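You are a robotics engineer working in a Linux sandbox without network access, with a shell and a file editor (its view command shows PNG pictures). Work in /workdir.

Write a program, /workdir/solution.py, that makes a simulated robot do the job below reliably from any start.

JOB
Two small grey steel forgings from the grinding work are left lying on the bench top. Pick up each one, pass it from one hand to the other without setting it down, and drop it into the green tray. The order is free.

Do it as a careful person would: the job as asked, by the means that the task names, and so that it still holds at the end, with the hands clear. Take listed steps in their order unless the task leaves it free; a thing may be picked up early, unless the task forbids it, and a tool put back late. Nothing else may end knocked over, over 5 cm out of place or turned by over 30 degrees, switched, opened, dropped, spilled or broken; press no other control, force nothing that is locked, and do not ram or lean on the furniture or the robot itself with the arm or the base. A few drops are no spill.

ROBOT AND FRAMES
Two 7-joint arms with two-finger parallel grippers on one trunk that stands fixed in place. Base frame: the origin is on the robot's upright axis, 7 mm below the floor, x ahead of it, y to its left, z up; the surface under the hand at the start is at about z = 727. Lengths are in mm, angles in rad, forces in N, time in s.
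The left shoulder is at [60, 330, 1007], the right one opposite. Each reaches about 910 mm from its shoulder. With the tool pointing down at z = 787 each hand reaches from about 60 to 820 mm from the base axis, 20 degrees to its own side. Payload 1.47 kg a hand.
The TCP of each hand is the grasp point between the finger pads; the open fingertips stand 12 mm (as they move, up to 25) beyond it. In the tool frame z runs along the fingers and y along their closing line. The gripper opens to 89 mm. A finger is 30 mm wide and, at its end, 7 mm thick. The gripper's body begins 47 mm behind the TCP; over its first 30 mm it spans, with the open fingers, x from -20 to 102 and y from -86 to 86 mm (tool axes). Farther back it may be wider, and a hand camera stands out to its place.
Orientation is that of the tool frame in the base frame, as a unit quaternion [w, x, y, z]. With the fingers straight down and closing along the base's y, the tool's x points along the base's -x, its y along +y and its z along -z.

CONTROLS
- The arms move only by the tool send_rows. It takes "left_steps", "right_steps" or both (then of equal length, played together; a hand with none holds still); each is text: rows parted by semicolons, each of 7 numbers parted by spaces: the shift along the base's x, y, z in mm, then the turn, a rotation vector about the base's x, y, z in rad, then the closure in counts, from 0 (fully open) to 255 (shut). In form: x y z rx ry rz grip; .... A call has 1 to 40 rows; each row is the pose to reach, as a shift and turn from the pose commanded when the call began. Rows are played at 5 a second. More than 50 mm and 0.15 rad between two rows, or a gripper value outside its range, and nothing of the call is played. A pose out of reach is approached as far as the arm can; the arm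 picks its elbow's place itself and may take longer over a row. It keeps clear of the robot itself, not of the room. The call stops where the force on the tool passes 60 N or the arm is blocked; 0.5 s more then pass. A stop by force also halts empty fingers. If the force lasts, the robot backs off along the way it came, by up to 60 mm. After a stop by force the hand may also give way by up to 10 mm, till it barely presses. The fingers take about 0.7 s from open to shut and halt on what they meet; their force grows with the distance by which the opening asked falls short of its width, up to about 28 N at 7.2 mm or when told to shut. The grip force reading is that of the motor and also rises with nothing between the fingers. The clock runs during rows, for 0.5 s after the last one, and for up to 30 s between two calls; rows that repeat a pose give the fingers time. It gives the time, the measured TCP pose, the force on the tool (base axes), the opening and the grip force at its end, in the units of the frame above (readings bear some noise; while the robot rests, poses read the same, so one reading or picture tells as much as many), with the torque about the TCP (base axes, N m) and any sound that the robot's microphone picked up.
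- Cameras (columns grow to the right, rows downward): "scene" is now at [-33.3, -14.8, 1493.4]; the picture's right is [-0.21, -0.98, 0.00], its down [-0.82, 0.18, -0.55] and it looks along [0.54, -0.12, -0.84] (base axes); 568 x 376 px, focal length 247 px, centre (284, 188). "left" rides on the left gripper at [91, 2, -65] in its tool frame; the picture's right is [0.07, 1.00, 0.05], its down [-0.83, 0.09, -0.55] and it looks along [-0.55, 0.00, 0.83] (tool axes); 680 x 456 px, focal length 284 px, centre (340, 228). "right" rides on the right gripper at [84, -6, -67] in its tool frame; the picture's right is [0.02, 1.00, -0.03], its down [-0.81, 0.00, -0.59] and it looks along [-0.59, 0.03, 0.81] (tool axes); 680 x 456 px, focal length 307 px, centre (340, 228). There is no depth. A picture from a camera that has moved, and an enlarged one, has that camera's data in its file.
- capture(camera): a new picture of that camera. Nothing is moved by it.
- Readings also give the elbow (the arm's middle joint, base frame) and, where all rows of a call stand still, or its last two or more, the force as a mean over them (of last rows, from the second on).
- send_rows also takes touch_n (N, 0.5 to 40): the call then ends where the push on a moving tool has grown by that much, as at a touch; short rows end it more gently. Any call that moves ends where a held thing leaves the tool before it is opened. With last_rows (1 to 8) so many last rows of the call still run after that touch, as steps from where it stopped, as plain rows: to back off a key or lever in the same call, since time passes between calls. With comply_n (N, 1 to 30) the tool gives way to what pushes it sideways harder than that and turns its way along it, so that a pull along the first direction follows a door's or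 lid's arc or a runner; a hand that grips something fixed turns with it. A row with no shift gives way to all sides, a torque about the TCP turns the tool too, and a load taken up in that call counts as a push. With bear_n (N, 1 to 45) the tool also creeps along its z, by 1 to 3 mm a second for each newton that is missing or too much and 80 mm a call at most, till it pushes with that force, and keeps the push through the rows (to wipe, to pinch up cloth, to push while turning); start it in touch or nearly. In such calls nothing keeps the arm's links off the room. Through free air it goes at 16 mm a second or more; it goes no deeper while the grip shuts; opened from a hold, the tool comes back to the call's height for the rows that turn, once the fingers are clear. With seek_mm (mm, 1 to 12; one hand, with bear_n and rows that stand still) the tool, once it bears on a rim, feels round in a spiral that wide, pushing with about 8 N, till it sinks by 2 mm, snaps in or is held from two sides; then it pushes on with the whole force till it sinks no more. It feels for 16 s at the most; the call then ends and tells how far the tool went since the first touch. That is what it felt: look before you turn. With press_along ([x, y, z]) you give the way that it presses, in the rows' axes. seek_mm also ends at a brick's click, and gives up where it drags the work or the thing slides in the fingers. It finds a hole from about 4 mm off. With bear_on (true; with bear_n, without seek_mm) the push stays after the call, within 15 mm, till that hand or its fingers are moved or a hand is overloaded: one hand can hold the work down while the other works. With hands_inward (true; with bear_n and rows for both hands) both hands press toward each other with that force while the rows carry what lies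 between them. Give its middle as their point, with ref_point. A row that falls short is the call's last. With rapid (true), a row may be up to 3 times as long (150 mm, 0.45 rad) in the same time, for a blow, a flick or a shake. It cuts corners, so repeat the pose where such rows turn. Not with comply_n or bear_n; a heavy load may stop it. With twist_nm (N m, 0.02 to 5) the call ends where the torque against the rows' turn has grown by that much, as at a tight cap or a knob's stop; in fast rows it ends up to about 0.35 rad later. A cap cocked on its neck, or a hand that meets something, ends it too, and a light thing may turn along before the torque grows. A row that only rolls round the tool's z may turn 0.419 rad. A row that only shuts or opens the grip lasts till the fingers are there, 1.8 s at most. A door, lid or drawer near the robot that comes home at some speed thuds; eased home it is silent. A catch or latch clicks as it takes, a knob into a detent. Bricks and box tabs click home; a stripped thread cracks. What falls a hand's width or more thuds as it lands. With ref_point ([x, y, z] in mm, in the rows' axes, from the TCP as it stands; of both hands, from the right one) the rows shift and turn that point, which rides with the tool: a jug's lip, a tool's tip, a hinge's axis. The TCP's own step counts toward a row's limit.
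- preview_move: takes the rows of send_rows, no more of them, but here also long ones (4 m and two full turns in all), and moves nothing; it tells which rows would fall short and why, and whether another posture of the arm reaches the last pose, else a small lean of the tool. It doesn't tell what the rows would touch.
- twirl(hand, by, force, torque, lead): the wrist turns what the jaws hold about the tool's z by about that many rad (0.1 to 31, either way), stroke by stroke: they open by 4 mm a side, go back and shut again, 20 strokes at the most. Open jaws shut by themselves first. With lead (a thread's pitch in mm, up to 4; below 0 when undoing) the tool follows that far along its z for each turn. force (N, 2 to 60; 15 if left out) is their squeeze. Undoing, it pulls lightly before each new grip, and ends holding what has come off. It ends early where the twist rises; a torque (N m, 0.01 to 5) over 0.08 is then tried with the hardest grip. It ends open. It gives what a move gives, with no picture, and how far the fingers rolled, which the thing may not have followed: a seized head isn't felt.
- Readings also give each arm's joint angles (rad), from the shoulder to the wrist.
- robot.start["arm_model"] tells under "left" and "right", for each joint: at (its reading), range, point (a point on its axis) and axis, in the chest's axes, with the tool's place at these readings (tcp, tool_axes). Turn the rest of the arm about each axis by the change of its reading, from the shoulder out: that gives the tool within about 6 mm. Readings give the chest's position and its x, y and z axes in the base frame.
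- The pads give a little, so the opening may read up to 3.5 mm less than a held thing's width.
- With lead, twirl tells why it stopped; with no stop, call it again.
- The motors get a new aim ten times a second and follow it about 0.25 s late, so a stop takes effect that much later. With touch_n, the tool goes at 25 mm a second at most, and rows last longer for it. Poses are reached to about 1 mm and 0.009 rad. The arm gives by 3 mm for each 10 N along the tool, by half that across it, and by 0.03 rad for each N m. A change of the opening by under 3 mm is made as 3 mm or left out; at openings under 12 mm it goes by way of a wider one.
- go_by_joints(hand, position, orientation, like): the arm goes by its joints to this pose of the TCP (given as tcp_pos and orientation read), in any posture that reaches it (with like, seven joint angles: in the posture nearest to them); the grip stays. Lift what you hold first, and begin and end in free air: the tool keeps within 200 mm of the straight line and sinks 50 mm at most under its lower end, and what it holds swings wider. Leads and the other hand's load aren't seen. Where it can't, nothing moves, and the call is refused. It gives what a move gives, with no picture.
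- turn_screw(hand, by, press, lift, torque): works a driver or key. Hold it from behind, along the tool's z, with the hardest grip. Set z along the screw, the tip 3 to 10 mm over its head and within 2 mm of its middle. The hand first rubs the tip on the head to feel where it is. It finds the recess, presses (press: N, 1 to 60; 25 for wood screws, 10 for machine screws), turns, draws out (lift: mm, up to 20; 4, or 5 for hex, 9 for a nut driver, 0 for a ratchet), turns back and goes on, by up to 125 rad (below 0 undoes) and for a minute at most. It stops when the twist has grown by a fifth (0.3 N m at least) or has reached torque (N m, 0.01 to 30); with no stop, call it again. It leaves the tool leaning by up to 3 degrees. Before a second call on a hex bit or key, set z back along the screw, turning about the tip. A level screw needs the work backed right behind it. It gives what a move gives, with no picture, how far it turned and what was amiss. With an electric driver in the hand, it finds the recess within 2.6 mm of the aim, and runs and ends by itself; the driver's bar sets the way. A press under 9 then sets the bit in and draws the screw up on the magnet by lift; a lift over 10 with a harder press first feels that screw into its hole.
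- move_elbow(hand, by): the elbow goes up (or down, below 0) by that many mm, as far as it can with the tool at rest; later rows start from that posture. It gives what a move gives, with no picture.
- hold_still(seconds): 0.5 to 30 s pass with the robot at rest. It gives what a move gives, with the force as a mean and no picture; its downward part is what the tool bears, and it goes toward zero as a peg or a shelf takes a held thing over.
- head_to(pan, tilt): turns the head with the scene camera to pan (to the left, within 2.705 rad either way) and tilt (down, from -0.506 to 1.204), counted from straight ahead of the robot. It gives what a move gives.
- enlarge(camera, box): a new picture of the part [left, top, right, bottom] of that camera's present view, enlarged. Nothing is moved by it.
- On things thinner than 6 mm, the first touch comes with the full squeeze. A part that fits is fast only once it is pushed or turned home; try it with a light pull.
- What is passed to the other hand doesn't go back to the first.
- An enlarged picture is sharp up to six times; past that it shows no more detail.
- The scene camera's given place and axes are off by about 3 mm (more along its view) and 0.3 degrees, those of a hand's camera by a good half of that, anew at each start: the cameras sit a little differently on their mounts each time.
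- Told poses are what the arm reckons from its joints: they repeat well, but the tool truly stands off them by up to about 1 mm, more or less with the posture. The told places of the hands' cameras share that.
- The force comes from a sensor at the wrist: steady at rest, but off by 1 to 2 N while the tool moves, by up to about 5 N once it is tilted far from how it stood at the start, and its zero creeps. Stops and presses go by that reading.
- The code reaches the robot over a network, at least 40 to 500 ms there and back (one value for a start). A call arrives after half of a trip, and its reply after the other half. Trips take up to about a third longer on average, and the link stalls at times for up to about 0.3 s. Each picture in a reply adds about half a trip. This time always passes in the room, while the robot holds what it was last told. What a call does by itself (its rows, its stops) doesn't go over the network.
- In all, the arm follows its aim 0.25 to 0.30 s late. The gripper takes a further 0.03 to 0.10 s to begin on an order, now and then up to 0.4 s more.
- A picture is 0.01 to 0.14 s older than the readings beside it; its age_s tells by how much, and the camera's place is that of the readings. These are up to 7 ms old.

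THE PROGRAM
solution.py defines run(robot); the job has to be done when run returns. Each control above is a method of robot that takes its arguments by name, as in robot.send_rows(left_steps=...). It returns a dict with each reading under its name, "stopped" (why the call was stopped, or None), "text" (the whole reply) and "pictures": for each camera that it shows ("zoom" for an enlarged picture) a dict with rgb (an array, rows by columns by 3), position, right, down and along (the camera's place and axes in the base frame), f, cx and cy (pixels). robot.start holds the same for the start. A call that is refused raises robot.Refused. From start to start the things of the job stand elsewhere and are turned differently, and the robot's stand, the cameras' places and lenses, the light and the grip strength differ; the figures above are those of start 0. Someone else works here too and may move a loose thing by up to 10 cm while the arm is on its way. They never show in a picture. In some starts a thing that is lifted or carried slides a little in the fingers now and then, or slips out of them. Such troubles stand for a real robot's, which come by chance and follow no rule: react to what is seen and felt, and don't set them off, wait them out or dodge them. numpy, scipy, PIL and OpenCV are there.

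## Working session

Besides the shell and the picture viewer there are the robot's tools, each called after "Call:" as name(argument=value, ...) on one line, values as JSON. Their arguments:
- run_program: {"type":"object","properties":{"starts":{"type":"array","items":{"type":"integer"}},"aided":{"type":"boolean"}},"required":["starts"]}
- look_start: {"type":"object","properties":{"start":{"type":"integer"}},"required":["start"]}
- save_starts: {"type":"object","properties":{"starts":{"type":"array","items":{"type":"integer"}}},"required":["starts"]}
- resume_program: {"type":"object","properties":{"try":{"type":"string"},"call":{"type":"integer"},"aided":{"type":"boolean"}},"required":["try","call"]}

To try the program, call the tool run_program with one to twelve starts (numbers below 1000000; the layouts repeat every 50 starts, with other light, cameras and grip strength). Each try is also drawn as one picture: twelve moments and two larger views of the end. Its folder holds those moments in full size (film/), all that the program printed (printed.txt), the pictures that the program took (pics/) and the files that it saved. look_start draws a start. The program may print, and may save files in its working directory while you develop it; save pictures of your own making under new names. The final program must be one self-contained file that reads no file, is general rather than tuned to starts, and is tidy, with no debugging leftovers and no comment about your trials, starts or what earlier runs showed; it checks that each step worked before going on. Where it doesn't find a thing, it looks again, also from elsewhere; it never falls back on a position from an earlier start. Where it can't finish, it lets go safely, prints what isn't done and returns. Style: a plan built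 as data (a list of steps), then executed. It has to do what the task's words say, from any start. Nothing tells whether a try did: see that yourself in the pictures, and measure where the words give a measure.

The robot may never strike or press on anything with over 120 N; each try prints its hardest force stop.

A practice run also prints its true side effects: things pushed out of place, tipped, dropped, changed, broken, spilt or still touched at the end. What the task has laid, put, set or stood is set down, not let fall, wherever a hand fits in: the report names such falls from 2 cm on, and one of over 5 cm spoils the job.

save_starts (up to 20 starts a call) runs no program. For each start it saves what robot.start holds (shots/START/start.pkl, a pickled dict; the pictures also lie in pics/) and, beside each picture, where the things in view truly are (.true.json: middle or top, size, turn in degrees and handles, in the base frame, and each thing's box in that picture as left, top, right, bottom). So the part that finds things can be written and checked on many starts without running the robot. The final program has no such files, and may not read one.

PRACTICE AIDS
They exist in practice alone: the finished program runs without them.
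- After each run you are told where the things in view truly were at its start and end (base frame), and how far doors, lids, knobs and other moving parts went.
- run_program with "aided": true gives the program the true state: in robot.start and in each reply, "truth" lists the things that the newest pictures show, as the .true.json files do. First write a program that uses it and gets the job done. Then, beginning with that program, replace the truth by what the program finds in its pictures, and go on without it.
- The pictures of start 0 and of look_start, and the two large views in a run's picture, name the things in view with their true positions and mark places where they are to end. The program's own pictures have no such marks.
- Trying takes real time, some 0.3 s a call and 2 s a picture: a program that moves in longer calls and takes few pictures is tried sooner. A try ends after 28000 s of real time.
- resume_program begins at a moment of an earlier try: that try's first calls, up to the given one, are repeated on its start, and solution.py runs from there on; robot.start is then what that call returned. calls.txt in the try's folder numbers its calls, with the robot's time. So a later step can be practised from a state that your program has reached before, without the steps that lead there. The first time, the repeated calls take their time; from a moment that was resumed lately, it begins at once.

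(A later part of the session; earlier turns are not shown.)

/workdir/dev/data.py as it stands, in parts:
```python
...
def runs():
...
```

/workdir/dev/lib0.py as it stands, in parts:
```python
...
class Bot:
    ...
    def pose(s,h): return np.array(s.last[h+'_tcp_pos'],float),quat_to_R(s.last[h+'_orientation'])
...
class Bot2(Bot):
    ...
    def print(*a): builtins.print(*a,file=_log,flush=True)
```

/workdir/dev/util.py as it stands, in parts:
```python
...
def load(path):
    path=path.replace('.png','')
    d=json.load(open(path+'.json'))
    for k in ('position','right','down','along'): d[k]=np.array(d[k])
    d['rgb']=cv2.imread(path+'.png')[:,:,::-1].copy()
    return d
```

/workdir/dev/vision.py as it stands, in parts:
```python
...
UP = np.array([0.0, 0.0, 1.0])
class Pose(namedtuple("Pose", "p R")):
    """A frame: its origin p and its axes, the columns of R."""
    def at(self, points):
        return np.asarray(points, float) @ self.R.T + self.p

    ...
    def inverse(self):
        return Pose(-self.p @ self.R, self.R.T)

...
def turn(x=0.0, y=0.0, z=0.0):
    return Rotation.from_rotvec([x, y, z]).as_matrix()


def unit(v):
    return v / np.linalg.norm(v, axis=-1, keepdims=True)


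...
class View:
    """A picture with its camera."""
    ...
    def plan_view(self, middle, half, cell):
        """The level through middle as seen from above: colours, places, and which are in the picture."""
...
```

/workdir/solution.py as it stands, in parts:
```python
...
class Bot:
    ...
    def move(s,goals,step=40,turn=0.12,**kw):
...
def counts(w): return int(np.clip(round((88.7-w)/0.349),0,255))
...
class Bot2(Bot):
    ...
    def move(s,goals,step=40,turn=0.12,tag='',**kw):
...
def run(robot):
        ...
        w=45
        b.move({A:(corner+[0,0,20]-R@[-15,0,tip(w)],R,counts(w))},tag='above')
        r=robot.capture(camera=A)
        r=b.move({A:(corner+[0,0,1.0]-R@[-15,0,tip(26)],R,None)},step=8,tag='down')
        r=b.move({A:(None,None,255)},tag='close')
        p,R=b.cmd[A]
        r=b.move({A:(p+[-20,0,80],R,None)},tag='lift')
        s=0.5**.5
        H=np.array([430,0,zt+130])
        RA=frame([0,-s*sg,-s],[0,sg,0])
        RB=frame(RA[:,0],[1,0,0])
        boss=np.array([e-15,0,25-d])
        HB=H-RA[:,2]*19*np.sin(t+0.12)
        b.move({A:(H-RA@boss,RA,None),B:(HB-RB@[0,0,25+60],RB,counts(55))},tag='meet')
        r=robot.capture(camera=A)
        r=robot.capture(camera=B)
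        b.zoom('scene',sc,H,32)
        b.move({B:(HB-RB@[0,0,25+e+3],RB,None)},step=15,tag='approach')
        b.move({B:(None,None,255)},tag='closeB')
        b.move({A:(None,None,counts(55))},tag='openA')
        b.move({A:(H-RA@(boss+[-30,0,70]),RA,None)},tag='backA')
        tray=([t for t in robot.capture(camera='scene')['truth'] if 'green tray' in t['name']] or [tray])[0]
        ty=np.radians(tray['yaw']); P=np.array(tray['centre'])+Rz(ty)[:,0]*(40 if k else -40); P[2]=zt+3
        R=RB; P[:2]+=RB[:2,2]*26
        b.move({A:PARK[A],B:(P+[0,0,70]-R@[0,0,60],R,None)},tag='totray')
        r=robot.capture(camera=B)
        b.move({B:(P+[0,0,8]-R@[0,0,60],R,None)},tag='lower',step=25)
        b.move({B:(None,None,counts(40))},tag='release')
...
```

```bash
cd /workdir && cat > dev/rend.py <<'E'
from vision import *
from scipy.spatial import ConvexHull

def forging_parts():
    angles = np.linspace(0, 2 * np.pi, 20, endpoint=False)
    ring = np.column_stack([np.cos(angles), np.sin(angles)])
    def arm(end, radius, root, half_width, layers):
        pts=[]
        for gx,gy,z in layers:
            head = end + ring[::2] @ np.array([[0,1],[1,0]]) * [radius + gx, radius + gy]
            foot = root + np.array([[0, 1], [0, -1]]) * (half_width + gy)
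            pts+=[(x, y, s*z) for x, y in np.vstack([head, foot]) for s in (-1,1)]
        return pts
    thick=((-21.0, -4.0), 5.5, (-4.0, -2.0), 4.4); thin=((19.8, 4.0), 6.7, (4.0, 2.3), 4.8)
    boss = [(r * x, s*y, r * z) for x, z in ring for r,y in ((7.6,12),(6.6,13)) for s in (-1,1)]
    flash = [(i * x, j * y, k*.5) for x, y in ((9.2, 11.5), (6.5, 14.1)) for i in (-1, 1) for j in (-1, 1) for k in (-1,1)]
    body=[boss,arm(*thick,[(0,0,4.3),(-1.2,-1.2,5.5)]),arm(*thin,[(0,0,2.6),(-1.2,-1.2,3.8)])]
    fl=[flash,arm(*thick,[(0.2,1.4,.5)]),arm(*thin,[(0.8,1.4,.5)])]
    return [(np.unique(ConvexHull(b).equations.round(4),axis=0).astype(np.float32),i<3) for i,b in enumerate(body+fl)]
PARTS=forging_parts()

def cast(origins, ray):
    depth=np.full(len(origins),np.inf,np.float32); normal=np.zeros((len(origins),3),np.float32); kind=np.zeros(len(origins),int)
    for planes,bright in PARTS:
        rate=planes[:,:3]@ray+1e-6
        t=-(origins@planes[:,:3].T+planes[:,3])/rate
        front=rate<0
        tin=t[:,front]; enter=tin.max(1)
        hit=(enter<t[:,~front].min(1))&(enter<depth)
        depth[hit]=enter[hit]; normal[hit]=planes[front,:3][tin[hit].argmax(1)]; kind[hit]=1 if bright else 2
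    return normal,kind

def layers(pose,ray,cell,half=36):
    g=np.arange(-round(half/cell),round(half/cell)+1)*cell
    xs,ys=np.meshgrid(g,g); o=np.column_stack([xs.ravel(),ys.ravel(),0*xs.ravel()])
    n,kind=cast(pose.inverse().at(o).astype(np.float32),(ray@pose.R).astype(np.float32))
    n=n@pose.R.T
    rz=ray[2]-2*(n@ray)*n[:,2]
    ground=o+ray*8/-ray[2]
    _,foot=cast(pose.inverse().at(ground).astype(np.float32),(-UP@pose.R).astype(np.float32))
    S=xs.shape
    return kind.reshape(S),rz.reshape(S),n[:,2].reshape(S),(foot>0).reshape(S).astype(np.float32)

def render(pose,ray,cell):
    kind,rz,nz,foot=layers(pose,ray,cell)
    L=-0.9*cv2.GaussianBlur(foot,(0,0),5/cell)
    L[kind==2]=-0.9
    L[kind==1]=(-0.9+1.0*np.maximum(rz,0)**2)[kind==1]
    return L,kind>0
def band(L,cell):
    return cv2.GaussianBlur(L,(0,0),0.9/cell)-cv2.GaussianBlur(L,(0,0),4/cell)
E
cat > /tmp/d.py <<'E'
import sys,time,pickle; sys.path.insert(0,'dev')
from rend import *; from data import *
print([len(p) for p,_ in PARTS])
rows=[];D=[]
for r in list(runs()):
    for k,per in enumerate(r['per']):
        f=r['F'][k]; c=np.r_[f['centre'][:2],r['zt']+8]
        col=[]
        for path in (r['zooms'][0 if c[1]>10 else 1],per[0],per[1]):
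            v=View(load(path)); cell=0.5
            rgb,pl,sh=v.plan_view(c,(48,48),cell)
            L=np.log(rgb.astype(np.float32).mean(2)+10)
            ray=unit(c-v.eye); pose=Pose(-0.5*UP,turn(z=np.radians(f['yaw']))@turn(y=0.12))
            t0=time.time(); T,m=render(pose,ray,cell); dt=time.time()-t0
            M=cv2.matchTemplate(band(L,cell),band(T,cell),cv2.TM_CCOEFF_NORMED,mask=cv2.dilate(m.astype(np.float32),np.ones((17,17))))
            i,j=np.unravel_index(M.argmax(),M.shape); n=len(T)
            P=L[i:i+n,j:j+n]; P=P-np.median(L)
            if sh[i:i+n,j:j+n].all(): D.append((len(col),P,layers(pose,ray,cell)))
            print('%.2f'%M.max(),(pl[i+n//2,j+n//2]-c)[:2],end=' ')
            col.append(np.hstack([P,T]))
        print()
        rows.append(np.vstack(col))
pickle.dump(D,open('/tmp/D.pkl','wb'))
im=np.vstack([np.hstack(rows[i:i+12:2]) for i in (0,13)])
cv2.imwrite('/tmp/m.png',np.clip(np.exp(im)*160,0,255).astype(np.uint8))
E
python /tmp/d.py
```

```text
[62, 24, 24, 10, 10, 10]
0.59 [ 5.  -1.5] 0.85 [-0.5 -1. ] 0.64 [-1. -1.] 
0.67 [ 5. -2.] 0.81 [-1.5 -0.5] 0.60 [ 1.5 -0.5] 
0.66 [ 2.  -1.5] 0.84 [ 0.5 -2.5] 0.71 [ 0.5 -2. ] 
0.67 [ 3.5 -1.5] 0.81 [2.  0.5] 0.65 [1.5 0.5] 
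0.64 [-2.5  2.5] 0.85 [-1.  1.] 0.76 [-1.5  1. ] 
0.66 [-2.5  3. ] 0.86 [-1.5  0.5] 0.74 [-1.  0.] 
0.51 [-10.    1.5] 0.87 [-1.  0.] 0.84 [-0.5 -1. ] 
0.74 [-8.  2.] 0.85 [ 1. -2.] 0.72 [ 0.5 -2.5] 
0.56 [1. 1.] 0.80 [-0.5 -0.5] 0.61 [-1.5  0.5] 
0.66 [2.5 1. ] 0.78 [0.  2.5] 0.58 [-1.   1.5] 
0.30 [-6.  3.] 0.80 [-1.5  0. ] 0.58 [-1.  3.] 
0.58 [-3.5  1.5] 0.78 [-1.5  0. ] 0.51 [1.5 1. ] 
0.45 [-11.   2.] 0.92 [-2.  -1.5] 0.74 [-2. -1.] 
0.68 [-11.   3.] 0.90 [-3. -1.] 0.58 [ 0. -2.] 
0.41 [-6.  5.] 0.87 [-1.  -1.5] 0.73 [-1.5  0.5] 
0.67 [-4.5  4.5] 0.85 [-0.5 -1. ] 0.69 [ 1.  -1.5] 
0.42 [-6.5  3.5] 0.87 [ 0.5 -1. ] 0.65 [-0.5  0. ] 
0.69 [-5.5  3.5] 0.85 [ 1. -1.] 0.63 [ 2.5 -0.5] 
0.29 [-1.5  5.5] 0.87 [-0.5 -0.5] 0.65 [-0.5 -0.5] 
0.61 [-1.  4.] 0.84 [-1. -1.] 0.50 [ 3.  -0.5] 
0.48 [-3.5 -1.5] 0.83 [-0.5  1. ] 0.68 [-0.5  1. ] 
0.59 [-3.  -1.5] 0.80 [-0.5  1.5] 0.60 [0. 1.] 
0.53 [ 3.  -2.5] 0.88 [-1.   2.5] 0.63 [-2.  3.] 
0.67 [ 4.5 -2. ] 0.84 [0. 3.] 0.58 [1. 2.] 
0.22 [-7.   4.5] 0.86 [2.5 1.5] 0.77 [1.5 0. ] 
0.20 [-2.  11.5] 0.84 [-1. -1.] 0.65 [-3.5 -1. ] 
0.55 [ 2.5 -4.5] 0.84 [-1.  -1.5] 0.56 [-2.5 -1. ] 
0.64 [ 3.5 -4.5] 0.83 [-1.5 -1. ] 0.53 [ 1. -2.] 
0.56 [3. 4.] 0.84 [ 0.  -0.5] 0.65 [-1.5  0.5] 
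0.76 [3.5 4. ] 0.80 [ 1.  -0.5] 0.65 [ 1.5 -0.5] 
```

View /tmp/m.png

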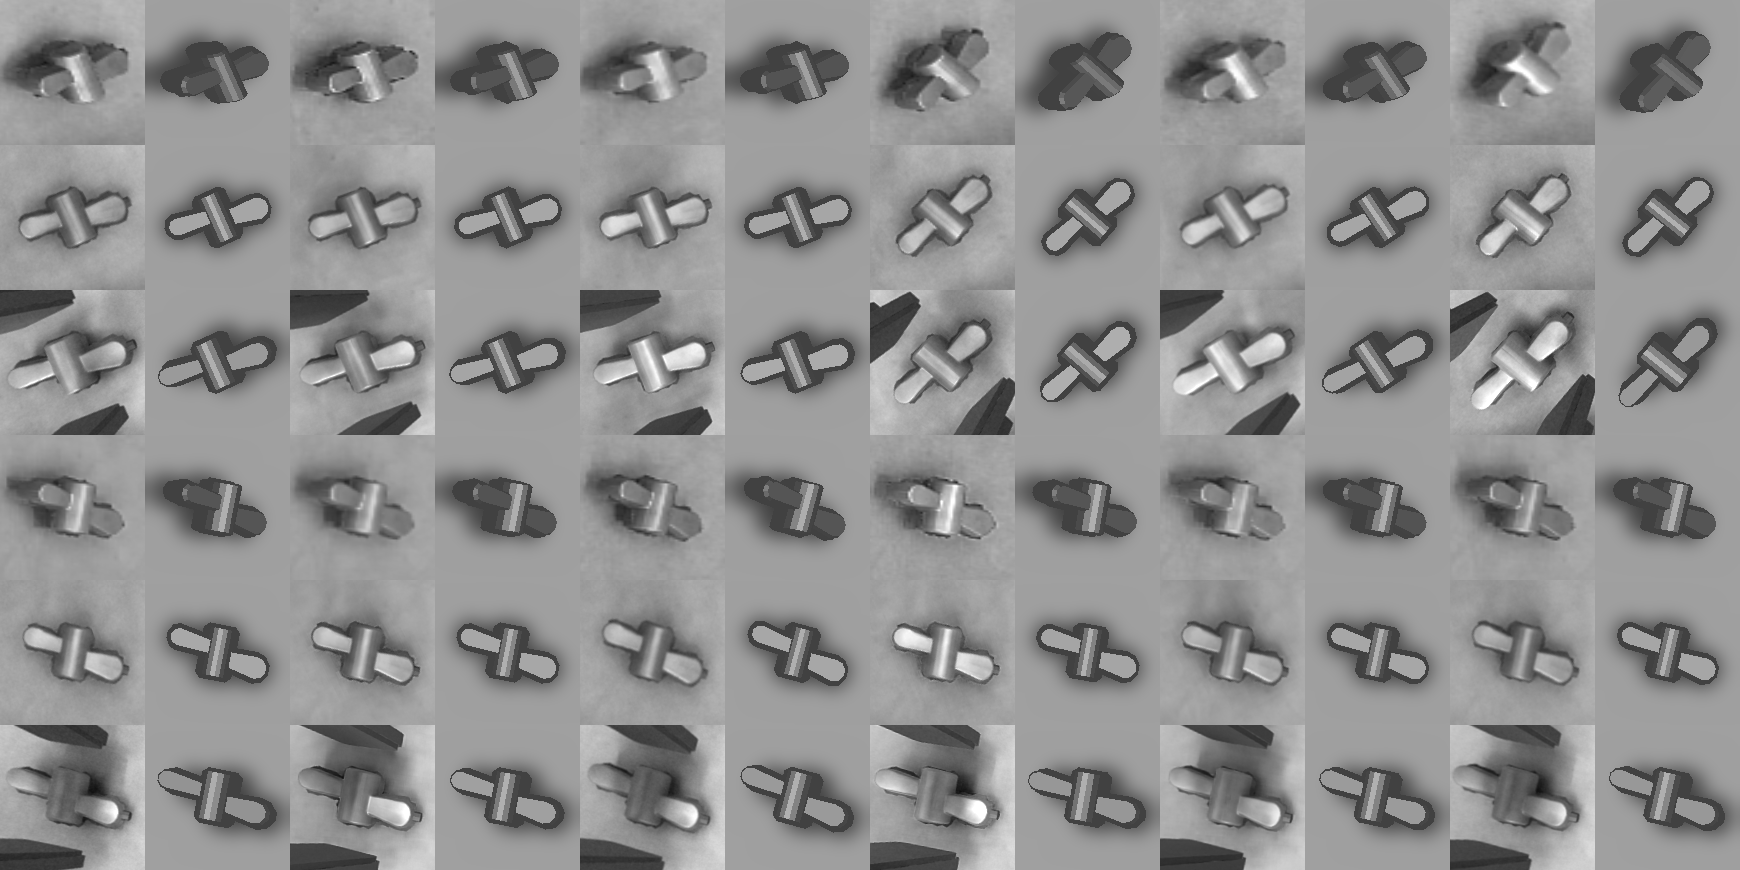

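```bash
cd /workdir && cat > /tmp/e.py <<'E'
import sys,time,pickle; sys.path.insert(0,'dev')
from rend import *
np.set_printoptions(precision=2,suppress=True,linewidth=200)
D=pickle.load(open('/tmp/D.pkl','rb')); cell=.5
def feats(l,names):
    kind,rz,nz,foot=l; b=(kind==1)*1.0
    F=dict(b=b,fl=(kind==2)*1.0,nz=b*nz,nz2=b*nz**2,rz=b*rz,rzp=b*np.maximum(rz,0),rz2=b*np.maximum(rz,0)**2,rz4=b*np.maximum(rz,0)**4,s3=(kind==0)*cv2.GaussianBlur(foot,(0,0),3/cell),s6=(kind==0)*cv2.GaussianBlur(foot,(0,0),6/cell),s4=(kind==0)*cv2.GaussianBlur(foot,(0,0),4/cell))
    m=cv2.dilate((kind>0).astype(np.uint8),np.ones((17,17)))>0
    return np.stack([band(F[n].astype(np.float32),cell)[m] for n in names],1),m
for names in (['b','fl','nz','nz2','rz','rzp','rz2','s3','s6'],['b','fl','nz','rz','s4'],['b','fl','rz','s4'],['b','fl','nz','rz2','s4'],['b','fl','rz','rz2','s4']):
  print(names)
  for sel in ((0,),(1,),(2,),(0,1,2)):
    X=[];Y=[];K=[]
    for k,P,l in D:
        if k in sel:
            x,m=feats(l,names); y=band(P,cell)[m]; X.append(x-x.mean(0)); Y.append(y-y.mean()); K.append(k)
    w=np.linalg.lstsq(np.vstack(X),np.hstack(Y),rcond=None)[0]
    c=np.array([np.corrcoef(x@w,y)[0,1] for x,y in zip(X,Y)]);K=np.array(K)
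    print('  ',sel,w,[(round(np.median(c[K==k]),2),round(c[K==k].min(),2)) for k in sel])
E
python /tmp/e.py
```

```text
['b', 'fl', 'nz', 'nz2', 'rz', 'rzp', 'rz2', 's3', 's6']
   (0,) [-0.66 -0.72  0.61 -0.25  0.11 -0.2   0.51 -0.13 -1.05] [(np.float64(0.83), np.float64(0.05))]
   (1,) [ 0.11 -0.46 -4.12  5.54 -0.53 -1.11  0.58 -0.67  0.3 ] [(np.float64(0.93), np.float64(0.9))]
   (2,) [-0.72 -0.62  1.04 -0.09 -0.06 -0.23  0.3  -0.83  0.05] [(np.float64(0.86), np.float64(0.65))]
   (0, 1, 2) [-0.46 -0.62  0.42 -0.04  0.23 -0.49  0.58 -0.53 -0.32] [(np.float64(0.81), np.float64(-0.01)), (np.float64(0.91), np.float64(0.89)), (np.float64(0.83), np.float64(0.64))]
['b', 'fl', 'nz', 'rz', 's4']
   (0,) [-0.38 -0.6   0.09  0.38 -0.9 ] [(np.float64(0.81), np.float64(0.04))]
   (1,) [ 1.85 -0.55 -2.94  1.45 -0.53] [(np.float64(0.92), np.float64(0.88))]
   (2,) [-0.73 -0.68  0.87  0.01 -0.91] [(np.float64(0.85), np.float64(0.66))]
   (0, 1, 2) [-0.38 -0.62  0.2   0.35 -0.87] [(np.float64(0.8), np.float64(-0.0)), (np.float64(0.9), np.float64(0.88)), (np.float64(0.83), np.float64(0.64))]
['b', 'fl', 'rz', 's4']
   (0,) [-0.33 -0.59  0.43 -0.89] [(np.float64(0.8), np.float64(0.05))]
   (1,) [-0.14 -0.51  0.49 -0.53] [(np.float64(0.91), np.float64(0.88))]
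   (2,) [-0.17 -0.64  0.38 -0.79] [(np.float64(0.84), np.float64(0.61))]
   (0, 1, 2) [-0.26 -0.6   0.44 -0.84] [(np.float64(0.8), np.float64(0.02)), (np.float64(0.91), np.float64(0.88)), (np.float64(0.82), np.float64(0.63))]
['b', 'fl', 'nz', 'rz2', 's4']
   (0,) [-0.61 -0.63  0.41  0.41 -0.9 ] [(np.float64(0.81), np.float64(0.02))]
   (1,) [-0.38 -0.54  0.24  0.52 -0.52] [(np.float64(0.92), np.float64(0.89))]
   (2,) [-0.71 -0.68  0.82  0.05 -0.9 ] [(np.float64(0.86), np.float64(0.65))]
   (0, 1, 2) [-0.59 -0.63  0.47  0.34 -0.86] [(np.float64(0.81), np.float64(-0.01)), (np.float64(0.91), np.float64(0.88)), (np.float64(0.83), np.float64(0.64))]
['b', 'fl', 'rz', 'rz2', 's4']
   (0,) [-0.34 -0.59  0.4   0.08 -0.88] [(np.float64(0.8), np.float64(0.06))]
   (1,) [-0.2  -0.53  0.13  0.46 -0.52] [(np.float64(0.92), np.float64(0.88))]
   (2,) [-0.16 -0.64  0.43 -0.07 -0.79] [(np.float64(0.84), np.float64(0.61))]
   (0, 1, 2) [-0.27 -0.6   0.36  0.12 -0.82] [(np.float64(0.8), np.float64(0.03)), (np.float64(0.91), np.float64(0.88)), (np.float64(0.82), np.float64(0.62))]
```

```bash
cd /workdir && cat > dev/v2.py <<'E'
from collections import namedtuple

import cv2
import numpy as np
from scipy.spatial import ConvexHull
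from scipy.spatial.transform import Rotation

# ---------------------------------------------------------------- geometry

UP = np.array([0.0, 0.0, 1.0])


class Pose(namedtuple("Pose", "p R")):
    """A frame: its origin p and its axes, the columns of R."""

    def at(self, points):
        return np.asarray(points, float) @ self.R.T + self.p

    def __matmul__(self, other):
        return Pose(self.at(other.p), self.R @ other.R)

    def inverse(self):
        return Pose(-self.p @ self.R, self.R.T)

    def shifted(self, by):
        return Pose(self.p + by, self.R)


def turn(x=0.0, y=0.0, z=0.0):
    return Rotation.from_rotvec([x, y, z]).as_matrix()


def unit(v):
    return v / np.linalg.norm(v, axis=-1, keepdims=True)


def dot(a, b):
    return (a * b).sum(-1)


def forging_solids():
    """The forging's body and its flash as convex solids: x along its arms, y along its boss."""
    ring = [(np.sin(a), np.cos(a)) for a in np.linspace(0, 2 * np.pi, 20, endpoint=False)]
    signs = (-1, 1)

    def arm(end, radius, root, half_width, layers):
        return [(x, y, s * z) for grow_x, grow_y, z in layers for s in signs for x, y in np.vstack([
            end + np.array(ring[::2]) * [radius + grow_x, radius + grow_y],
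            root + np.array([[0, 1], [0, -1]]) * (half_width + grow_y)])]

    thick, thin = ((-21.0, -4.0), 5.5, (-4.0, -2.0), 4.4), ((19.8, 4.0), 6.7, (4.0, 2.3), 4.8)
    body = [[(r * x, s * y, r * z) for x, z in ring for r, y in ((7.6, 12), (6.6, 13)) for s in signs],
            arm(*thick, [(0, 0, 4.3), (-1.2, -1.2, 5.5)]),
            arm(*thin, [(0, 0, 2.6), (-1.2, -1.2, 3.8)])]
    flash = [[(i * x, j * y, k / 2) for x, y in ((9.2, 11.5), (6.5, 14.1)) for i in signs for j in signs for k in signs],
             arm(*thick, [(0.2, 1.4, 0.5)]),
             arm(*thin, [(0.8, 1.4, 0.5)])]
    return [[np.unique(ConvexHull(s).equations.round(4), axis=0).astype(np.float32) for s in part] for part in (body, flash)]


BODY, FLASH = forging_solids()


def cast(solids, origins, rays):
    """How far rays go till they meet the solids, and the normals there."""
    origins, rays = np.float32(origins), np.float32(rays)
    depth = np.full(np.broadcast_shapes(origins.shape, rays.shape)[:-1], np.inf)
    normals = np.zeros((*depth.shape, 3))
    for planes in solids:
        rate = rays @ planes[:, :3].T + 1e-6
        reach = -(origins @ planes[:, :3].T + planes[:, 3]) / rate
        entries = np.where(rate < 0, reach, -np.inf)
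        entry = entries.max(-1)
        hit = (entry < np.where(rate < 0, np.inf, reach).min(-1)) & (entry < depth)
        depth[hit], normals[hit] = entry[hit], planes[entries[hit].argmax(-1), :3]
    return depth, normals


def grid(middle, half, cell):
    steps = cell * np.arange(-round(half / cell), round(half / cell) + 1)
    return middle + np.dstack([*np.meshgrid(steps, steps), np.zeros((len(steps),) * 2)])


def detail(shades, cell):
    shades = np.float32(shades)
    return cv2.GaussianBlur(shades, (0, 0), 0.9 / cell) - cv2.GaussianBlur(shades, (0, 0), 4 / cell)


def draw_forging(pose, eye, level, floor, cell):
    """How a lying forging looks from eye, in a plan view of level; and which part of that to compare."""
    rays = unit(grid(np.r_[pose.p[:2], level], 36, cell) - eye)
    back = pose.inverse()
    body, normals = cast(BODY, back.at(eye), rays @ pose.R)
    flash, _ = cast(FLASH, back.at(eye), rays @ pose.R)
    over, _ = cast(BODY + FLASH, back.at(eye + rays * (floor - eye[2]) / rays[..., 2:]), UP @ pose.R)
    normals = normals @ pose.R.T
    skyward = rays[..., 2] - 2 * dot(normals, rays) * normals[..., 2]
    shadow = cv2.GaussianBlur(np.float32(over < np.inf), (0, 0), 4 / cell)
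    shades = np.select([body < flash, flash < np.inf], [0.44 * skyward - 0.26, -0.6], -0.84 * shadow)
    clear = np.uint8(np.minimum(body, flash) == np.inf)
    return detail(shades, cell), np.float32(cv2.distanceTransform(clear, cv2.DIST_L2, 3) * cell < 5)


class View:
    """A picture with its camera."""

    def __init__(self, picture):
        self.rgb = picture["rgb"]
        self.eye = np.array(picture["position"], float)
        self.axes = np.array([picture["right"], picture["down"], picture["along"]], float)
        self.f = picture["f"]
        self.centre = np.array([picture["cx"], picture["cy"]]) - 0.5

    def project(self, points):
        local = (points - self.eye) @ self.axes.T
        return self.centre + self.f * local[..., :2] / np.maximum(local[..., 2:], 1e-3)

    def plan(self, middle, half, cell):
        """The level of middle as seen from above: log colours, places, and which are in the picture."""
        places = grid(middle, half, cell)
        pixels = np.float32(self.project(places))
        shown = ((pixels > 1) & (pixels < np.array(self.rgb.shape[1::-1]) - 2)).all(2)
        blur = 0.35 * cell * self.f / np.linalg.norm(middle - self.eye)
        logs = cv2.GaussianBlur(np.log(np.float32(self.rgb) + 10), (0, 0), blur)
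        return cv2.remap(logs, pixels, None, cv2.INTER_LINEAR, borderMode=cv2.BORDER_REPLICATE), places, shown


Find = namedtuple("Find", "pose score lie")
LIES = [(turn(y=0.12), 7.5), (turn(y=0.12) @ turn(x=np.pi), 7.5), (turn(x=np.pi / 2), 13.0), (turn(x=-np.pi / 2), 13.0)]


def match(picture, template, mask):
    """Normalised correlation under a mask, at each cell; faint patterns count less."""
    template = mask * (template - template[mask > 0].mean())
    def average(image, weights):
        return cv2.filter2D(image, -1, weights / mask.sum())
    spread = average(picture**2, mask) - average(picture, mask) ** 2
    return average(picture, template) / np.sqrt(spread + FAINT**2) / template[mask > 0].std()
FAINT=0.04

def spot_forgings(view, middle, half, count, cell=1.3, n=36):
    level = middle + 8 * UP
    logs, places, shown = view.plan(level, half, cell)
    picture = detail(logs.mean(2), cell) * shown
    top, which, poses = np.zeros(shown.shape), np.zeros(shown.shape, int), []
    for k,(lie, height) in enumerate(LIES):
        for yaw in np.linspace(0, 2 * np.pi, n, endpoint=False):
            pose = Pose(middle + height * UP, turn(z=yaw) @ lie)
            scores = match(picture, *draw_forging(pose, view.eye, level[2], middle[2], cell))
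            which[scores > top] = len(poses)
            top = np.maximum(top, scores)
            poses.append((pose,k))
    finds = []
    for _ in range(count):
        peak = np.unravel_index(top.argmax(), top.shape)
        pose,k=poses[which[peak]]
        finds.append(Find(pose.shifted(places[peak] - level), top[peak],k))
        top[np.linalg.norm(places - places[peak], axis=2) < 25] = -1
    return finds
E
cat > /tmp/a.py <<'E'
import sys,time; sys.path.insert(0,'dev')
from v2 import *; from data import *
np.set_printoptions(precision=1,suppress=True,linewidth=200)
def name(T,p):
    t=min(T,key=lambda t:np.linalg.norm(np.array(t['centre'][:2])-p[:2])); d=np.linalg.norm(np.array(t['centre'][:2])-p[:2])
    return t['name'][:6]+'%d'%d
for r in runs():
    t0=time.time()
    out=[]
    for z,m in zip(r['zooms'][:2],([770,220,722.],[770,-200,722.])):
        v=View(load(z))
        for f in spot_forgings(v,np.array(m),280,5):
            out.append((round(f.score,2),'FfSs'[f.lie],name(r['T'],f.pose.p)))
    print(r['d'][-8:],round(time.time()-t0,1),' '.join('%.2f%s:%s'%o for o in sorted(out)[::-1][:6]))
    for k,per in enumerate(r['per']):
        v=View(load(per[0])); m=np.r_[r['F'][k]['centre'][:2],722.]
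        print('        ',' '.join('%.2f%s:%s'%(f.score,'FfSs'[f.lie],name(r['T'],f.pose.p)) for f in spot_forgings(v,m,170,5)))
E
python /tmp/a.py
```

```text
6_start1 6.7 0.69F:rocker8 0.68F:rocker8 0.55S:rocker631 0.53s:rocker294 0.52s:rocker300 0.49s:rocker280
         0.73F:rocker1 0.67F:rocker4 0.45F:blacke36 0.44f:rocker32 0.43F:orange75
         0.71F:rocker1 0.44F:rocker32 0.43F:rocker31 0.41F:rocker46 0.41F:blacke141
6_start2 6.7 0.75F:rocker2 0.71F:rocker1 0.68F:rocker1 0.60F:rocker1 0.53s:rocker249 0.52s:rocker218
         0.76F:rocker1 0.75F:rocker2 0.43f:rocker33 0.43F:rocker48 0.42F:rocker82
         0.75F:rocker2 0.45F:rocker35 0.44F:rocker29 0.42f:rocker119 0.40f:blacke59
6_start3 6.5 0.82F:rocker3 0.70F:rocker3 0.68F:rocker2 0.52s:rocker251 0.52s:rocker203 0.50s:rocker228
         0.84F:rocker1 0.69F:rocker2 0.46f:rocker136 0.45f:rocker32 0.44F:rocker33
         0.75F:rocker1 0.46F:rocker31 0.45F:rocker31 0.40F:taped 64 0.40f:rocker126
6_start4 7.2 0.70F:rocker6 0.70F:rocker5 0.68f:rocker4 0.52s:rocker172 0.51s:rocker213 0.50s:rocker211
         0.88F:rocker1 0.58F:rocker2 0.46F:rocker187 0.45f:rocker32 0.44f:rocker32
         0.82F:rocker2 0.47F:rocker34 0.46F:blacke93 0.45F:rocker31 0.42f:taped 45
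6_start5 7.3 0.75F:rocker7 0.72F:rocker7 0.57F:rocker7 0.51s:rocker273 0.51s:rocker232 0.50s:rocker214
         0.75F:rocker1 0.60F:rocker7 0.45f:rocker33 0.45F:spanne168 0.44F:rocker114
         0.84F:rocker2 0.47F:rocker31 0.43f:rocker34 0.42f:blue t128 0.42F:taped 70
6_start6 7.2 0.72F:rocker2 0.66F:rocker3 0.63F:rocker3 0.52s:rocker201 0.51s:rocker262 0.51s:rocker235
_start10 7.2 0.74F:rocker14 0.62F:rocker15 0.56F:rocker13 0.55s:rocker208 0.53s:rocker302 0.52f:rocker156
         0.83F:rocker1 0.70F:rocker5 0.45F:rocker30 0.42F:orange123 0.42f:rocker93
         0.84F:rocker1 0.45F:rocker30 0.45F:taped 82 0.43f:rocker95 0.41F:rocker32
_start11 6.7 0.80F:rocker9 0.67F:rocker8 0.55s:rocker310 0.53s:rocker294 0.52s:orange207 0.51s:rocker297
         0.80F:rocker2 0.68F:rocker3 0.46F:orange130 0.45F:rocker33 0.44f:rocker100
         0.88F:rocker2 0.46F:rocker29 0.46f:rocker34 0.45f:rocker86 0.43f:rocker130
_start12 7.6 0.73F:rocker7 0.66F:rocker8 0.53s:rocker258 0.52s:rocker272 0.51s:rocker281 0.51s:rocker250
         0.84F:rocker1 0.65F:rocker1 0.44F:rocker31 0.44F:rocker32 0.42f:rocker115
         0.84F:rocker1 0.46f:rocker32 0.46F:rocker120 0.46f:rocker179 0.45F:rocker32
_start13 7.1 0.70f:rocker11 0.66F:rocker11 0.51s:rocker249 0.50s:rocker308 0.50s:rocker306 0.50s:rocker218
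         0.82F:rocker1 0.73F:rocker2 0.45f:blacke81 0.45f:orange30 0.43F:rocker33
         0.72F:rocker1 0.44f:rocker62 0.44f:rocker31 0.43f:rocker33 0.43f:blacke98
_start14 6.8 0.79F:rocker5 0.63F:rocker9 0.53s:rocker332 0.52s:rocker312 0.51s:rocker263 0.51s:brown 137
         0.79F:rocker1 0.63F:rocker4 0.47F:rocker32 0.46F:rocker33 0.43f:left w69
         0.84F:rocker1 0.47f:rocker32 0.47F:blacke118 0.46f:rocker32 0.41f:blacke88
_start15 7.2 0.74F:rocker5 0.71F:rocker5 0.52S:rocker422 0.50s:rocker288 0.50s:rocker273 0.50s:rocker267
         0.82F:rocker1 0.59F:rocker4 0.44F:rocker33 0.44F:orange138 0.43f:rocker33
         0.78F:rocker1 0.46f:rocker32 0.43f:left w88 0.42F:rocker127 0.41f:rocker182
_start16 6.7 0.73F:rocker3 0.71F:rocker4 0.52s:rocker310 0.52s:rocker263 0.52s:rocker256 0.51s:rocker229
         0.81F:rocker2 0.67F:rocker3 0.47f:rocker150 0.44f:mobile59 0.44f:rocker34
         0.82F:rocker2 0.44F:rocker33 0.44f:blacke66 0.44F:rocker216 0.43F:rocker117
_start18 6.3 0.71F:rocker9 0.71F:rocker7 0.70F:rocker7 0.52s:rocker249 0.52s:rocker213 0.51s:rocker241
         0.85F:rocker2 0.64F:rocker6 0.45f:rocker32 0.42f:rocker138 0.42f:rocker113
         0.78F:rocker1 0.47F:rocker30 0.42F:taped 56 0.40F:taped 121 0.40f:taped 72
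7_start7 6.3 0.73F:rocker6 0.70F:rocker6 0.54F:rocker6 0.53s:rocker294 0.52s:rocker319 0.52s:rocker265
         0.80F:rocker1 0.66F:rocker3 0.46F:rocker33 0.46F:rocker32 0.44F:mobile139
         0.77F:rocker1 0.46F:rocker33 0.45f:rocker31 0.45F:blacke112 0.44f:blacke102
7_start9 6.5 0.71F:rocker3 0.67F:rocker3 0.52s:rocker254 0.51s:rocker268 0.51s:rocker232 0.50s:rocker248
         0.74F:rocker0 0.66F:rocker3 0.44F:rocker33 0.44f:rocker30 0.43f:mobile65
         0.76F:rocker1 0.45F:rocker33 0.44F:rocker124 0.44f:rocker31 0.42f:left w94
```

```bash
cd /workdir && grep -H "^tilt" runs/00[67]*/log.txt | awk '{printf "%s %.2f; ", substr($1,6,12), $2}'; echo; cat dev/slides.py; python dev/slides.py 2>&1 | cut -c1-260 | head -40; cat dev/kin.py
```

```text
006_start1/l 0.16; 006_start1/l 0.15; 006_start2/l 0.30; 006_start2/l 0.21; 006_start3/l 0.36; 006_start3/l 0.28; 006_start4/l 0.46; 006_start4/l 0.24; 006_start5/l 0.24; 006_start5/l 0.21; 007_start10/ 0.11; 007_start10/ 0.10; 007_start11/ 0.13; 007_start11/ 0.10; 007_start12/ 0.30; 007_start12/ 0.25; 007_start13/ 0.10; 007_start13/ 0.16; 007_start14/ 0.10; 007_start14/ 0.10; 007_start15/ 0.21; 007_start15/ 0.17; 007_start16/ 0.10; 007_start16/ 0.12; 007_start18/ 0.35; 007_start18/ 0.19; 007_start7/l 0.10; 007_start7/l 0.11; 007_start9/l 0.33; 007_start9/l 0.29; 
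import sys,re,numpy as np
for d in sys.argv[1:]:
    L=open(d+'/log.txt').read().split('\n')
    tag=None; out=[]; last={}
    for l in L:
        if l.startswith('moved by') and '[0. 0. 0.]' not in l: out.append(l[:40])
        m=re.match(r'^[\d.]+ (\w+) (\w+) \[(.*?)\] ([\d.]+) (.*?) w ',l)
        if m:
            tag=m[1]
            if m[5].strip() or np.linalg.norm(np.array(m[3].split(),float))>6: out.append(l[:150])
            continue
        m=re.match(r'^ +in (\w+) \[(.*)\] (\S+) (\S+)',l)
        if m:
            v=np.array(m[2].split(),float)
            if tag in('lift','meet','approach','backA','totray','lower') and m[1] in last and last[m[1]][0] in ('close','lift','meet','openA','backA','totray') and np.linalg.norm(v-last[m[1]][1])>1.8: out.append(f'{tag} {m[1]} {last[m[1]][1]}->{v} {m[3]} {m[4]}')
            last[m[1]]=(tag,v)
            if tag=='backA': out.append(f'B{v[2]}')
    print(d,out)
import sys; sys.path.insert(0,'/workdir/dev')
from lib0 import *
from scipy.optimize import least_squares
st=pickle.load(open('/workdir/shots/0/start.pkl','rb'))
AM=st['arm_model']; CH=np.array(st['chest position'])
def fk(h,q):
    m=AM[h]; R=np.eye(3); t=np.zeros(3); pts=[]
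    for i in range(7):
        p=np.array(m['point'][i]); a=unit(m['axis'][i])
        pts.append(R@p+t+CH)
        Ri=Rot.from_rotvec(a*(q[i]-m['at'][i])).as_matrix()
        t=R@(p-Ri@p)+t; R=R@Ri
    return R@np.array(m['tcp'])+t+CH, R@np.array(m['tool_axes']).T, np.array(pts)
def ik(h,p,R,q0,w=0.5):
    lo,hi=np.array(AM[h]['range']).T
    q0=np.array(q0,float)
    def f(q):
        p1,R1,_=fk(h,q)
        return np.r_[p1-p,300*Rot.from_matrix(R1@R.T).as_rotvec(),w*(q-q0)]
    r=least_squares(f,np.clip(q0,lo+1e-3,hi-1e-3),bounds=(lo,hi))
    return r.x,np.linalg.norm(r.fun[:6])
FLIP=np.diag([1.,-1,-1])
if __name__=='__main__':
    np.set_printoptions(precision=2,suppress=True,linewidth=200)
    print(fk('left',[0.188, 0.827, 0.267, 1.206, -0.216, 1.14, -3.054])[0])
    for s in range(30):
        t=pickle.load(open(f'/workdir/shots/{s}/start.pkl','rb'))
        cam=[]
        for h in ('left','right'):
            R=quat_to_R(t[h+'_orientation']); c=t['pictures'][h]
            cam+= [R.T@(c['position']-t[h+'_tcp_pos']), R.T@c['along'], c['f']]
        print(s,t['left_joint angles'],t['right_joint angles'],*cam,t['pictures']['scene']['f'])
    for h,sg in (('left',1),('right',-1)):
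        for p,yaw,t in [([500,230*sg,900],-0.2*sg,0.3),([450,300*sg,950],0,0.3),([785,60*sg,750],-0.4*sg,0.35),([785,60*sg,750],-0.9*sg,0.45),([755,30*sg,750],0.2*sg,0.4)]:
            q,e=ik(h,np.array(p),Rz(yaw)@Ry(-t)@FLIP,[0,0,0,1.9,0,1,0])
            print(h,p,q,round(e,2),fk(h,q)[2][3])
```

```bash
cd /workdir && cp solution.py dev/aided1.py && python - <<'E'
s=open('solution.py').read()
s=s.replace("H=np.array([430,0,zt+130])","H=np.array([600,0,zt+110])")
s=s.replace("HB=H-RA[:,2]*19*np.sin(t+0.12)","HB=H-RA[:,2]*(19*np.sin(t+0.12) if k==0 else 0)")
s=s.replace("""        b.move({B:(None,None,255)},tag='closeB')
""","""        if k==0:
            b.move({B:(None,None,counts(26))},tag='narrow')
            for u in (0.4,0.7,1.0):
                b.move({B:(HB+u*(H+RA[:,2]*7-HB)-RB@[0,0,25+e+3],RB,None)},step=4,tag='level')
            b.move({B:(H-RB@[0,0,25+e+3],RB,None)},step=4,tag='centre')
        b.move({B:(None,None,255)},tag='closeB')
        r=robot.capture(camera=B)
""")
open('solution.py','w').write(s)
E
```

```text
(no output)
```

Call:
run_program(starts=[4,9], aided=true)

```text
start 4: the program ran to its end; ended at 74 s after 60 calls; force stops 0; side effects: none; picture: runs/008_start4/film.png
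truly, at the start (base frame, mm): rocker forging middle [819.0, 65.0, 732.0], turned -49.0 degrees; green tray for ground parts middle [294.0, -211.0, 739.0], turned -28.0 degrees; rocker forging middle [757.0, -29.0, 732.0], turned 2.0 degrees; blue tray for rough parts middle [531.0, -108.0, 739.0], turned -94.0 degrees; taped finger guard middle [644.0, -194.0, 733.0], turned 4.0 degrees; blackened wad of tape middle [686.0, -221.0, 734.0], turned -97.0 degrees; taped finger guard middle [662.0, -123.0, 733.0], turned 81.0 degrees; flat file middle [516.0, 140.0, 733.0], turned -126.0 degrees; taped finger guard middle [545.0, 281.0, 733.0], turned -28.0 degrees; right work glove middle [717.0, -314.0, 731.0]; taped finger guard middle [743.0, -163.0, 733.0], turned -46.0 degrees; left work glove middle [661.0, 169.0, 731.0]; blackened wad of tape middle [694.0, -10.0, 733.0], turned -146.0 degrees; right bench drawer middle [383.0, -24.0, 615.0], slid to 0.0 (shut 0.0, open 280.0); spanner middle [677.0, 330.0, 729.0], turned -7.0 degrees
truly, at the end (base frame, mm): rocker forging middle [266.0, -197.0, 736.0], turned 75.0 degrees; green tray for ground parts middle [294.0, -211.0, 739.0], turned -28.0 degrees; rocker forging middle [326.0, -222.0, 736.0], turned -97.0 degrees; blue tray for rough parts middle [531.0, -108.0, 739.0], turned -94.0 degrees; right bench drawer middle [383.0, -24.0, 615.0], slid to 0.0 (shut 0.0, open 280.0); taped finger guard middle [644.0, -194.0, 733.0], turned 4.0 degrees; taped finger guard middle [662.0, -123.0, 733.0], turned 81.0 degrees; right work glove middle [717.0, -314.0, 731.0]; blackened wad of tape middle [686.0, -221.0, 734.0], turned -97.0 degrees; taped finger guard middle [743.0, -163.0, 733.0], turned -46.0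 degrees
truly, parts that move: right bench drawer slides from 0 (shut) to 280 (open) mm: 0 at the start, 0 to 0 on the way, 0 at the end; left bench drawer slides from 0 (shut) to 280 (open) mm: 0 at the start, 0 to 0 on the way, 0 at the end; phone side key slides from 0 (shut) to 1 (open) mm: -0 at the start, -0 to -0 on the way, -0 at the end

start 9: the program ran to its end; ended at 80 s after 60 calls; force stops 0; side effects: none; picture: runs/008_start9/film.png
truly, at the start (base frame, mm): rocker forging middle [816.0, 166.0, 727.0], turned -44.0 degrees; green tray for ground parts middle [445.0, -181.0, 733.0], turned -87.0 degrees; rocker forging middle [778.0, 67.0, 727.0], turned 14.0 degrees; flat file middle [482.0, 221.0, 727.0], turned -58.0 degrees; taped finger guard middle [525.0, 331.0, 727.0], turned -7.0 degrees; left work glove middle [642.0, 240.0, 725.0]; blue tray for rough parts middle [588.0, -37.0, 733.0], turned -84.0 degrees; blackened wad of tape middle [687.0, 111.0, 727.0], turned -73.0 degrees; spanner middle [634.0, 382.0, 723.0], turned 2.0 degrees; taped finger guard middle [707.0, -102.0, 727.0], turned 42.0 degrees
truly, at the end (base frame, mm): rocker forging middle [443.0, -153.0, 731.0], turned 82.0 degrees; green tray for ground parts middle [445.0, -181.0, 733.0], turned -87.0 degrees; rocker forging middle [450.0, -222.0, 731.0], turned 83.0 degrees; taped finger guard middle [525.0, 331.0, 727.0], turned -7.0 degrees; flat file middle [482.0, 221.0, 727.0], turned -58.0 degrees; blue tray for rough parts middle [588.0, -37.0, 733.0], turned -84.0 degrees; spanner middle [634.0, 382.0, 723.0], turned 2.0 degrees; taped finger guard middle [707.0, -102.0, 727.0], turned 42.0 degrees; blackened wad of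 tape middle [750.0, -136.0, 728.0], turned -84.0 degrees; taped finger guard middle [697.0, -42.0, 727.0], turned 118.0 degrees; right bench drawer middle [412.0, -9.0, 609.0], slid to 0.0 (shut 0.0, open 280.0); left bench drawer middle [359.0, 518.0, 609.0], slid to 0.0 (shut 0.0, open 280.0); left work glove middle [642.0, 240.0, 725.0]; folded lime sack middle [723.0, 537.0, 723.0], its own corners [[574.0, 594.0, 720.0], [574.0, 592.0, 721.0], [576.0, 592.0, 724.0], [577.0, 594.0, 726.0]], 26% lying open; right work glove middle [801.0, -219.0, 725.0]; taped finger guard middle [808.0, -82.0, 727.0], turned -89.0 degrees
truly, parts that move: left bench drawer slides from 0 (shut) to 280 (open) mm: 0 at the start, 0 to 0 on the way, 0 at the end; phone side key slides from 0 (shut) to 1 (open) mm: -0 at the start, -0 to -0 on the way, -0 at the end; right bench drawer slides from 0 (shut) to 280 (open) mm: 0 at the start, 0 to 0 on the way, 0 at the end
```

```bash
cd /workdir && for s in 4 9; do grep -v "^       T" runs/008_start$s/log.txt | sed -n '/ meet right/,/ backA /p' | cut -c1-150; done
```

```text
23.2 meet right [0.3 0.  0.6] 0.002  w 26.0 54.8 F [0.2, -0.2, -0.1] [-0.1, 0.1, 0.7] []
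       in left [-8.8  0.6 20.2] 87.0 78
25.0 approach right [ 0.2  0.2 -0.1] 0.002  w 26.0 54.8 F [0.2, 0.1, -0.3] [0.1, -0.2, 0.1] []
       in left [-8.6  0.7 20.5] 87.0 78
       in right [ 0.9 10.5 34.2] 87.0 78
26.2 narrow right [0.1 0.3 0. ] 0.002  w 26.0 26.0 F [0.2, 0.1, -0.2] [-0.1, -0.1, 0.1] []
       in left [-8.6  0.7 20.5] 87.0 78
       in right [ 1.  10.6 34.2] 87.0 78
27.3 level right [-0.3  1.1  0.4] 0.003  w 26.0 26.4 F [0.6, -1.7, -2.4] [-0.3, 1.7, 2.2] []
       in left [-7.9  0.3 19.8] 87.0 78
       in right [ 0.3  5.3 34.6] 87.0 78
28.3 level right [-0.8  3.2  2.2] 0.007  w 26.0 27.2 F [1.6, -3.9, -5.3] [-1.5, 3.8, 4.9] []
       in left [-9.   1.2 19.9] 90.0 77
       in right [ 0.9  4.3 34.4] 90.0 77
29.5 level right [ 0.4 -1.   0.8] 0.005  w 26.0 26.8 F [0.4, -2.7, -5.7] [-0.7, 2.9, 5.3] []
       in left [-8.5  0.3 21.4] 91.0 56
       in right [-1.5 -3.5 37.8] 91.0 56
30.5 centre right [ 1.  -3.9 -2.2] 0.005  w 26.0 26.4 F [0.1, -1.1, -2.0] [0.0, 0.8, 1.8] []
       in left [-9.2  0.6 21.5] 91.0 56
       in right [-0.1 -2.9 35.6] 91.0 56
31.7 closeB right [0.  1.3 1.1] 0.003  w 26.0 11.2 F [0.5, -2.0, -3.0] [-0.2, 2.0, 2.9] []
       in left [-8.1  0.  21.3] 90.0 45
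       in right [-1.2 -0.5 36.1] 90.0 45
32.9 openA left [0.  0.7 0.3] 0.004  w 55.2 11.2 F [0.4, 0.0, 0.4] [0.1, 0.0, 0.2] []
       in left [-8.3  0.  24.4] 90.0 45
       in right [-0.7 -0.7 35.4] 90.0 45
34.1 backA left [-0.7 -0.2  0.2] 0.004  w 55.2 11.2 F [0.5, 0.2, 0.3] [0.1, 0.0, 0.3] []
58.9 meet right [-0.2  0.4 -0.3] 0.004  w 54.8 26.0 F [0.2, -0.1, 0.0] [-0.1, 0.0, -0.6] []
58.9 meet left [-0.1 -0.5 -0.2] 0.004  w 54.8 26.0 F [0.2, -0.1, 0.0] [-0.1, 0.0, -0.6] []
       in right [-10.7  -0.3  21.1] -91.0 65
60.7 approach left [-0.5 -0.1 -0.1] 0.004  w 54.8 26.0 F [0.2, 0.0, 0.4] [0.0, 0.1, -0.6] []
       in left [ 0.4 -2.  32.1] -91.0 65
       in right [-9.9 -0.4 21.6] -91.0 65
62.0 closeB left [0.1 0.6 0.7] 0.006  w 11.2 26.0 F [-0.8, 2.2, 2.0] [0.8, -2.1, -2.1] []
       in left [-0.3 -0.6 34.6] -90.0 45
       in right [-10.    0.4  20.8] -90.0 45
63.1 openA right [ 0.3  1.2 -0. ] 0.004  w 11.2 55.2 F [0.3, 0.1, 0.5] [-0.2, 0.0, 0.2] []
       in left [ 0.1 -1.2 34.7] -90.0 45
       in right [-7.1  0.3 19.4] -90.0 45
64.3 backA right [-0.1  0.8  0.1] 0.004  w 11.2 55.2 F [0.2, -0.4, 0.6] [0.0, -0.2, 0.0] []
24.4 meet right [-0.2  0.3  0.2] 0.004  w 26.0 54.8 F [0.1, 0.1, -0.9] [-0.2, -0.3, -0.2] []
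       in left [-9.3  0.3 19.4] 90.0 71
26.9 approach right [-0.1  0.   0.4] 0.003  w 26.0 54.8 F [-0.1, 0.1, -0.8] [0.2, -0.1, -0.1] []
       in left [-9.5 -0.6 19. ] 90.0 71
       in right [ 1.2  5.7 31.8] 90.0 71
28.0 narrow right [-0.3 -0.3 -0. ] 0.004  w 26.0 26.0 F [0.2, 0.1, -0.8] [0.4, 0.3, 0.0] []
       in left [-9.5 -0.6 18.9] 90.0 71
       in right [ 1.4  5.2 31.7] 90.0 71
29.1 level right [-0.9  1.1  1.3] 0.006  w 26.0 26.4 F [1.3, -2.0, -2.5] [-0.6, 2.6, 2.2] []
       in left [-10.3   0.2  19.9] 90.0 71
       in right [ 2.1  3.2 31. ] 90.0 71
30.3 level right [-1.1  3.5  2.2] 0.012  w 26.0 26.8 F [2.3, -3.3, -5.0] [-1.5, 3.9, 4.1] []
       in left [-10.   -0.4  18.8] 91.0 70
       in right [ 1.3  1.7 30.7] 91.0 70
31.6 level right [-2.   4.3  2.6] 0.007  w 26.0 28.0 F [4.0, -6.6, -8.9] [-3.9, 7.0, 7.9] []
       in left [-9.9 -0.5 19.5] 91.0 70
       in right [ 1.   1.6 31.1] 91.0 70
32.5 centre right [-0.6 -0.1 -1.1] 0.005  w 26.0 27.6 F [4.9, -6.6, -8.0] [-5.2, 6.1, 6.6] []
       in left [-9.6 -0.6 18.9] 91.0 70
       in right [ 0.6  1.4 31.5] 91.0 70
33.7 closeB right [ 0.9 -2.5 -0.4] 0.002  w 26.0 11.2 F [4.4, -4.3, -8.4] [-3.9, 4.7, 7.0] []
       in left [-10.9   0.1  20.3] 91.0 44
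       in right [ 0.1  0.1 33.7] 91.0 44
36.8 openA left [ 0.3 -3.8 -7.2] 0.013  w 55.2 11.2 F [-0.1, 0.2, 0.0] [0.5, 0.0, 0.0] []
       in left [-12.    1.   22.8] 90.0 44
       in right [-0.3 -0.7 33.6] 90.0 44
38.2 backA left [-1.8  2.7  6.7] 0.013  w 55.2 11.2 F [-0.3, -0.4, -0.4] [0.2, 0.2, -0.1] []
61.7 meet right [1.2 0.2 0.5] 0.002  w 26.0 54.8 F [-0.3, 0.1, -0.6] [0.4, -0.2, 0.0] []
       in left [-9.4  0.5 20.6] 91.0 69
64.2 approach right [ 1.  -0.1  0.5] 0.002  w 26.0 54.8 F [-0.1, 0.2, -0.7] [0.0, -0.3, -0.7] []
       in left [-8.7 -0.5 21.2] 91.0 69
       in right [-1.1  1.  35.5] 91.0 69
65.5 closeB right [1.  2.  3.3] 0.007  w 26.0 14.8 F [0.1, -2.1, -5.3] [0.1, 2.5, 4.5] []
       in left [-8.7 -0.2 20.8] 91.0 66
       in right [-1.1  6.6 36.7] 91.0 66
68.0 openA left [ 0.8 -1.  -2.4] 0.022  w 55.2 11.2 F [-0.2, 0.3, 0.0] [0.4, -0.1, -0.3] []
       in left [-4.3 -0.7 17.2] 90.0 46
       in right [-0.1  0.2 39.5] 90.0 46
70.0 backA left [ 0.7 -0.   0.5] 0.008  w 55.2 11.2 F [-0.2, 0.1, -0.2] [0.5, 0.0, 0.2] []
```

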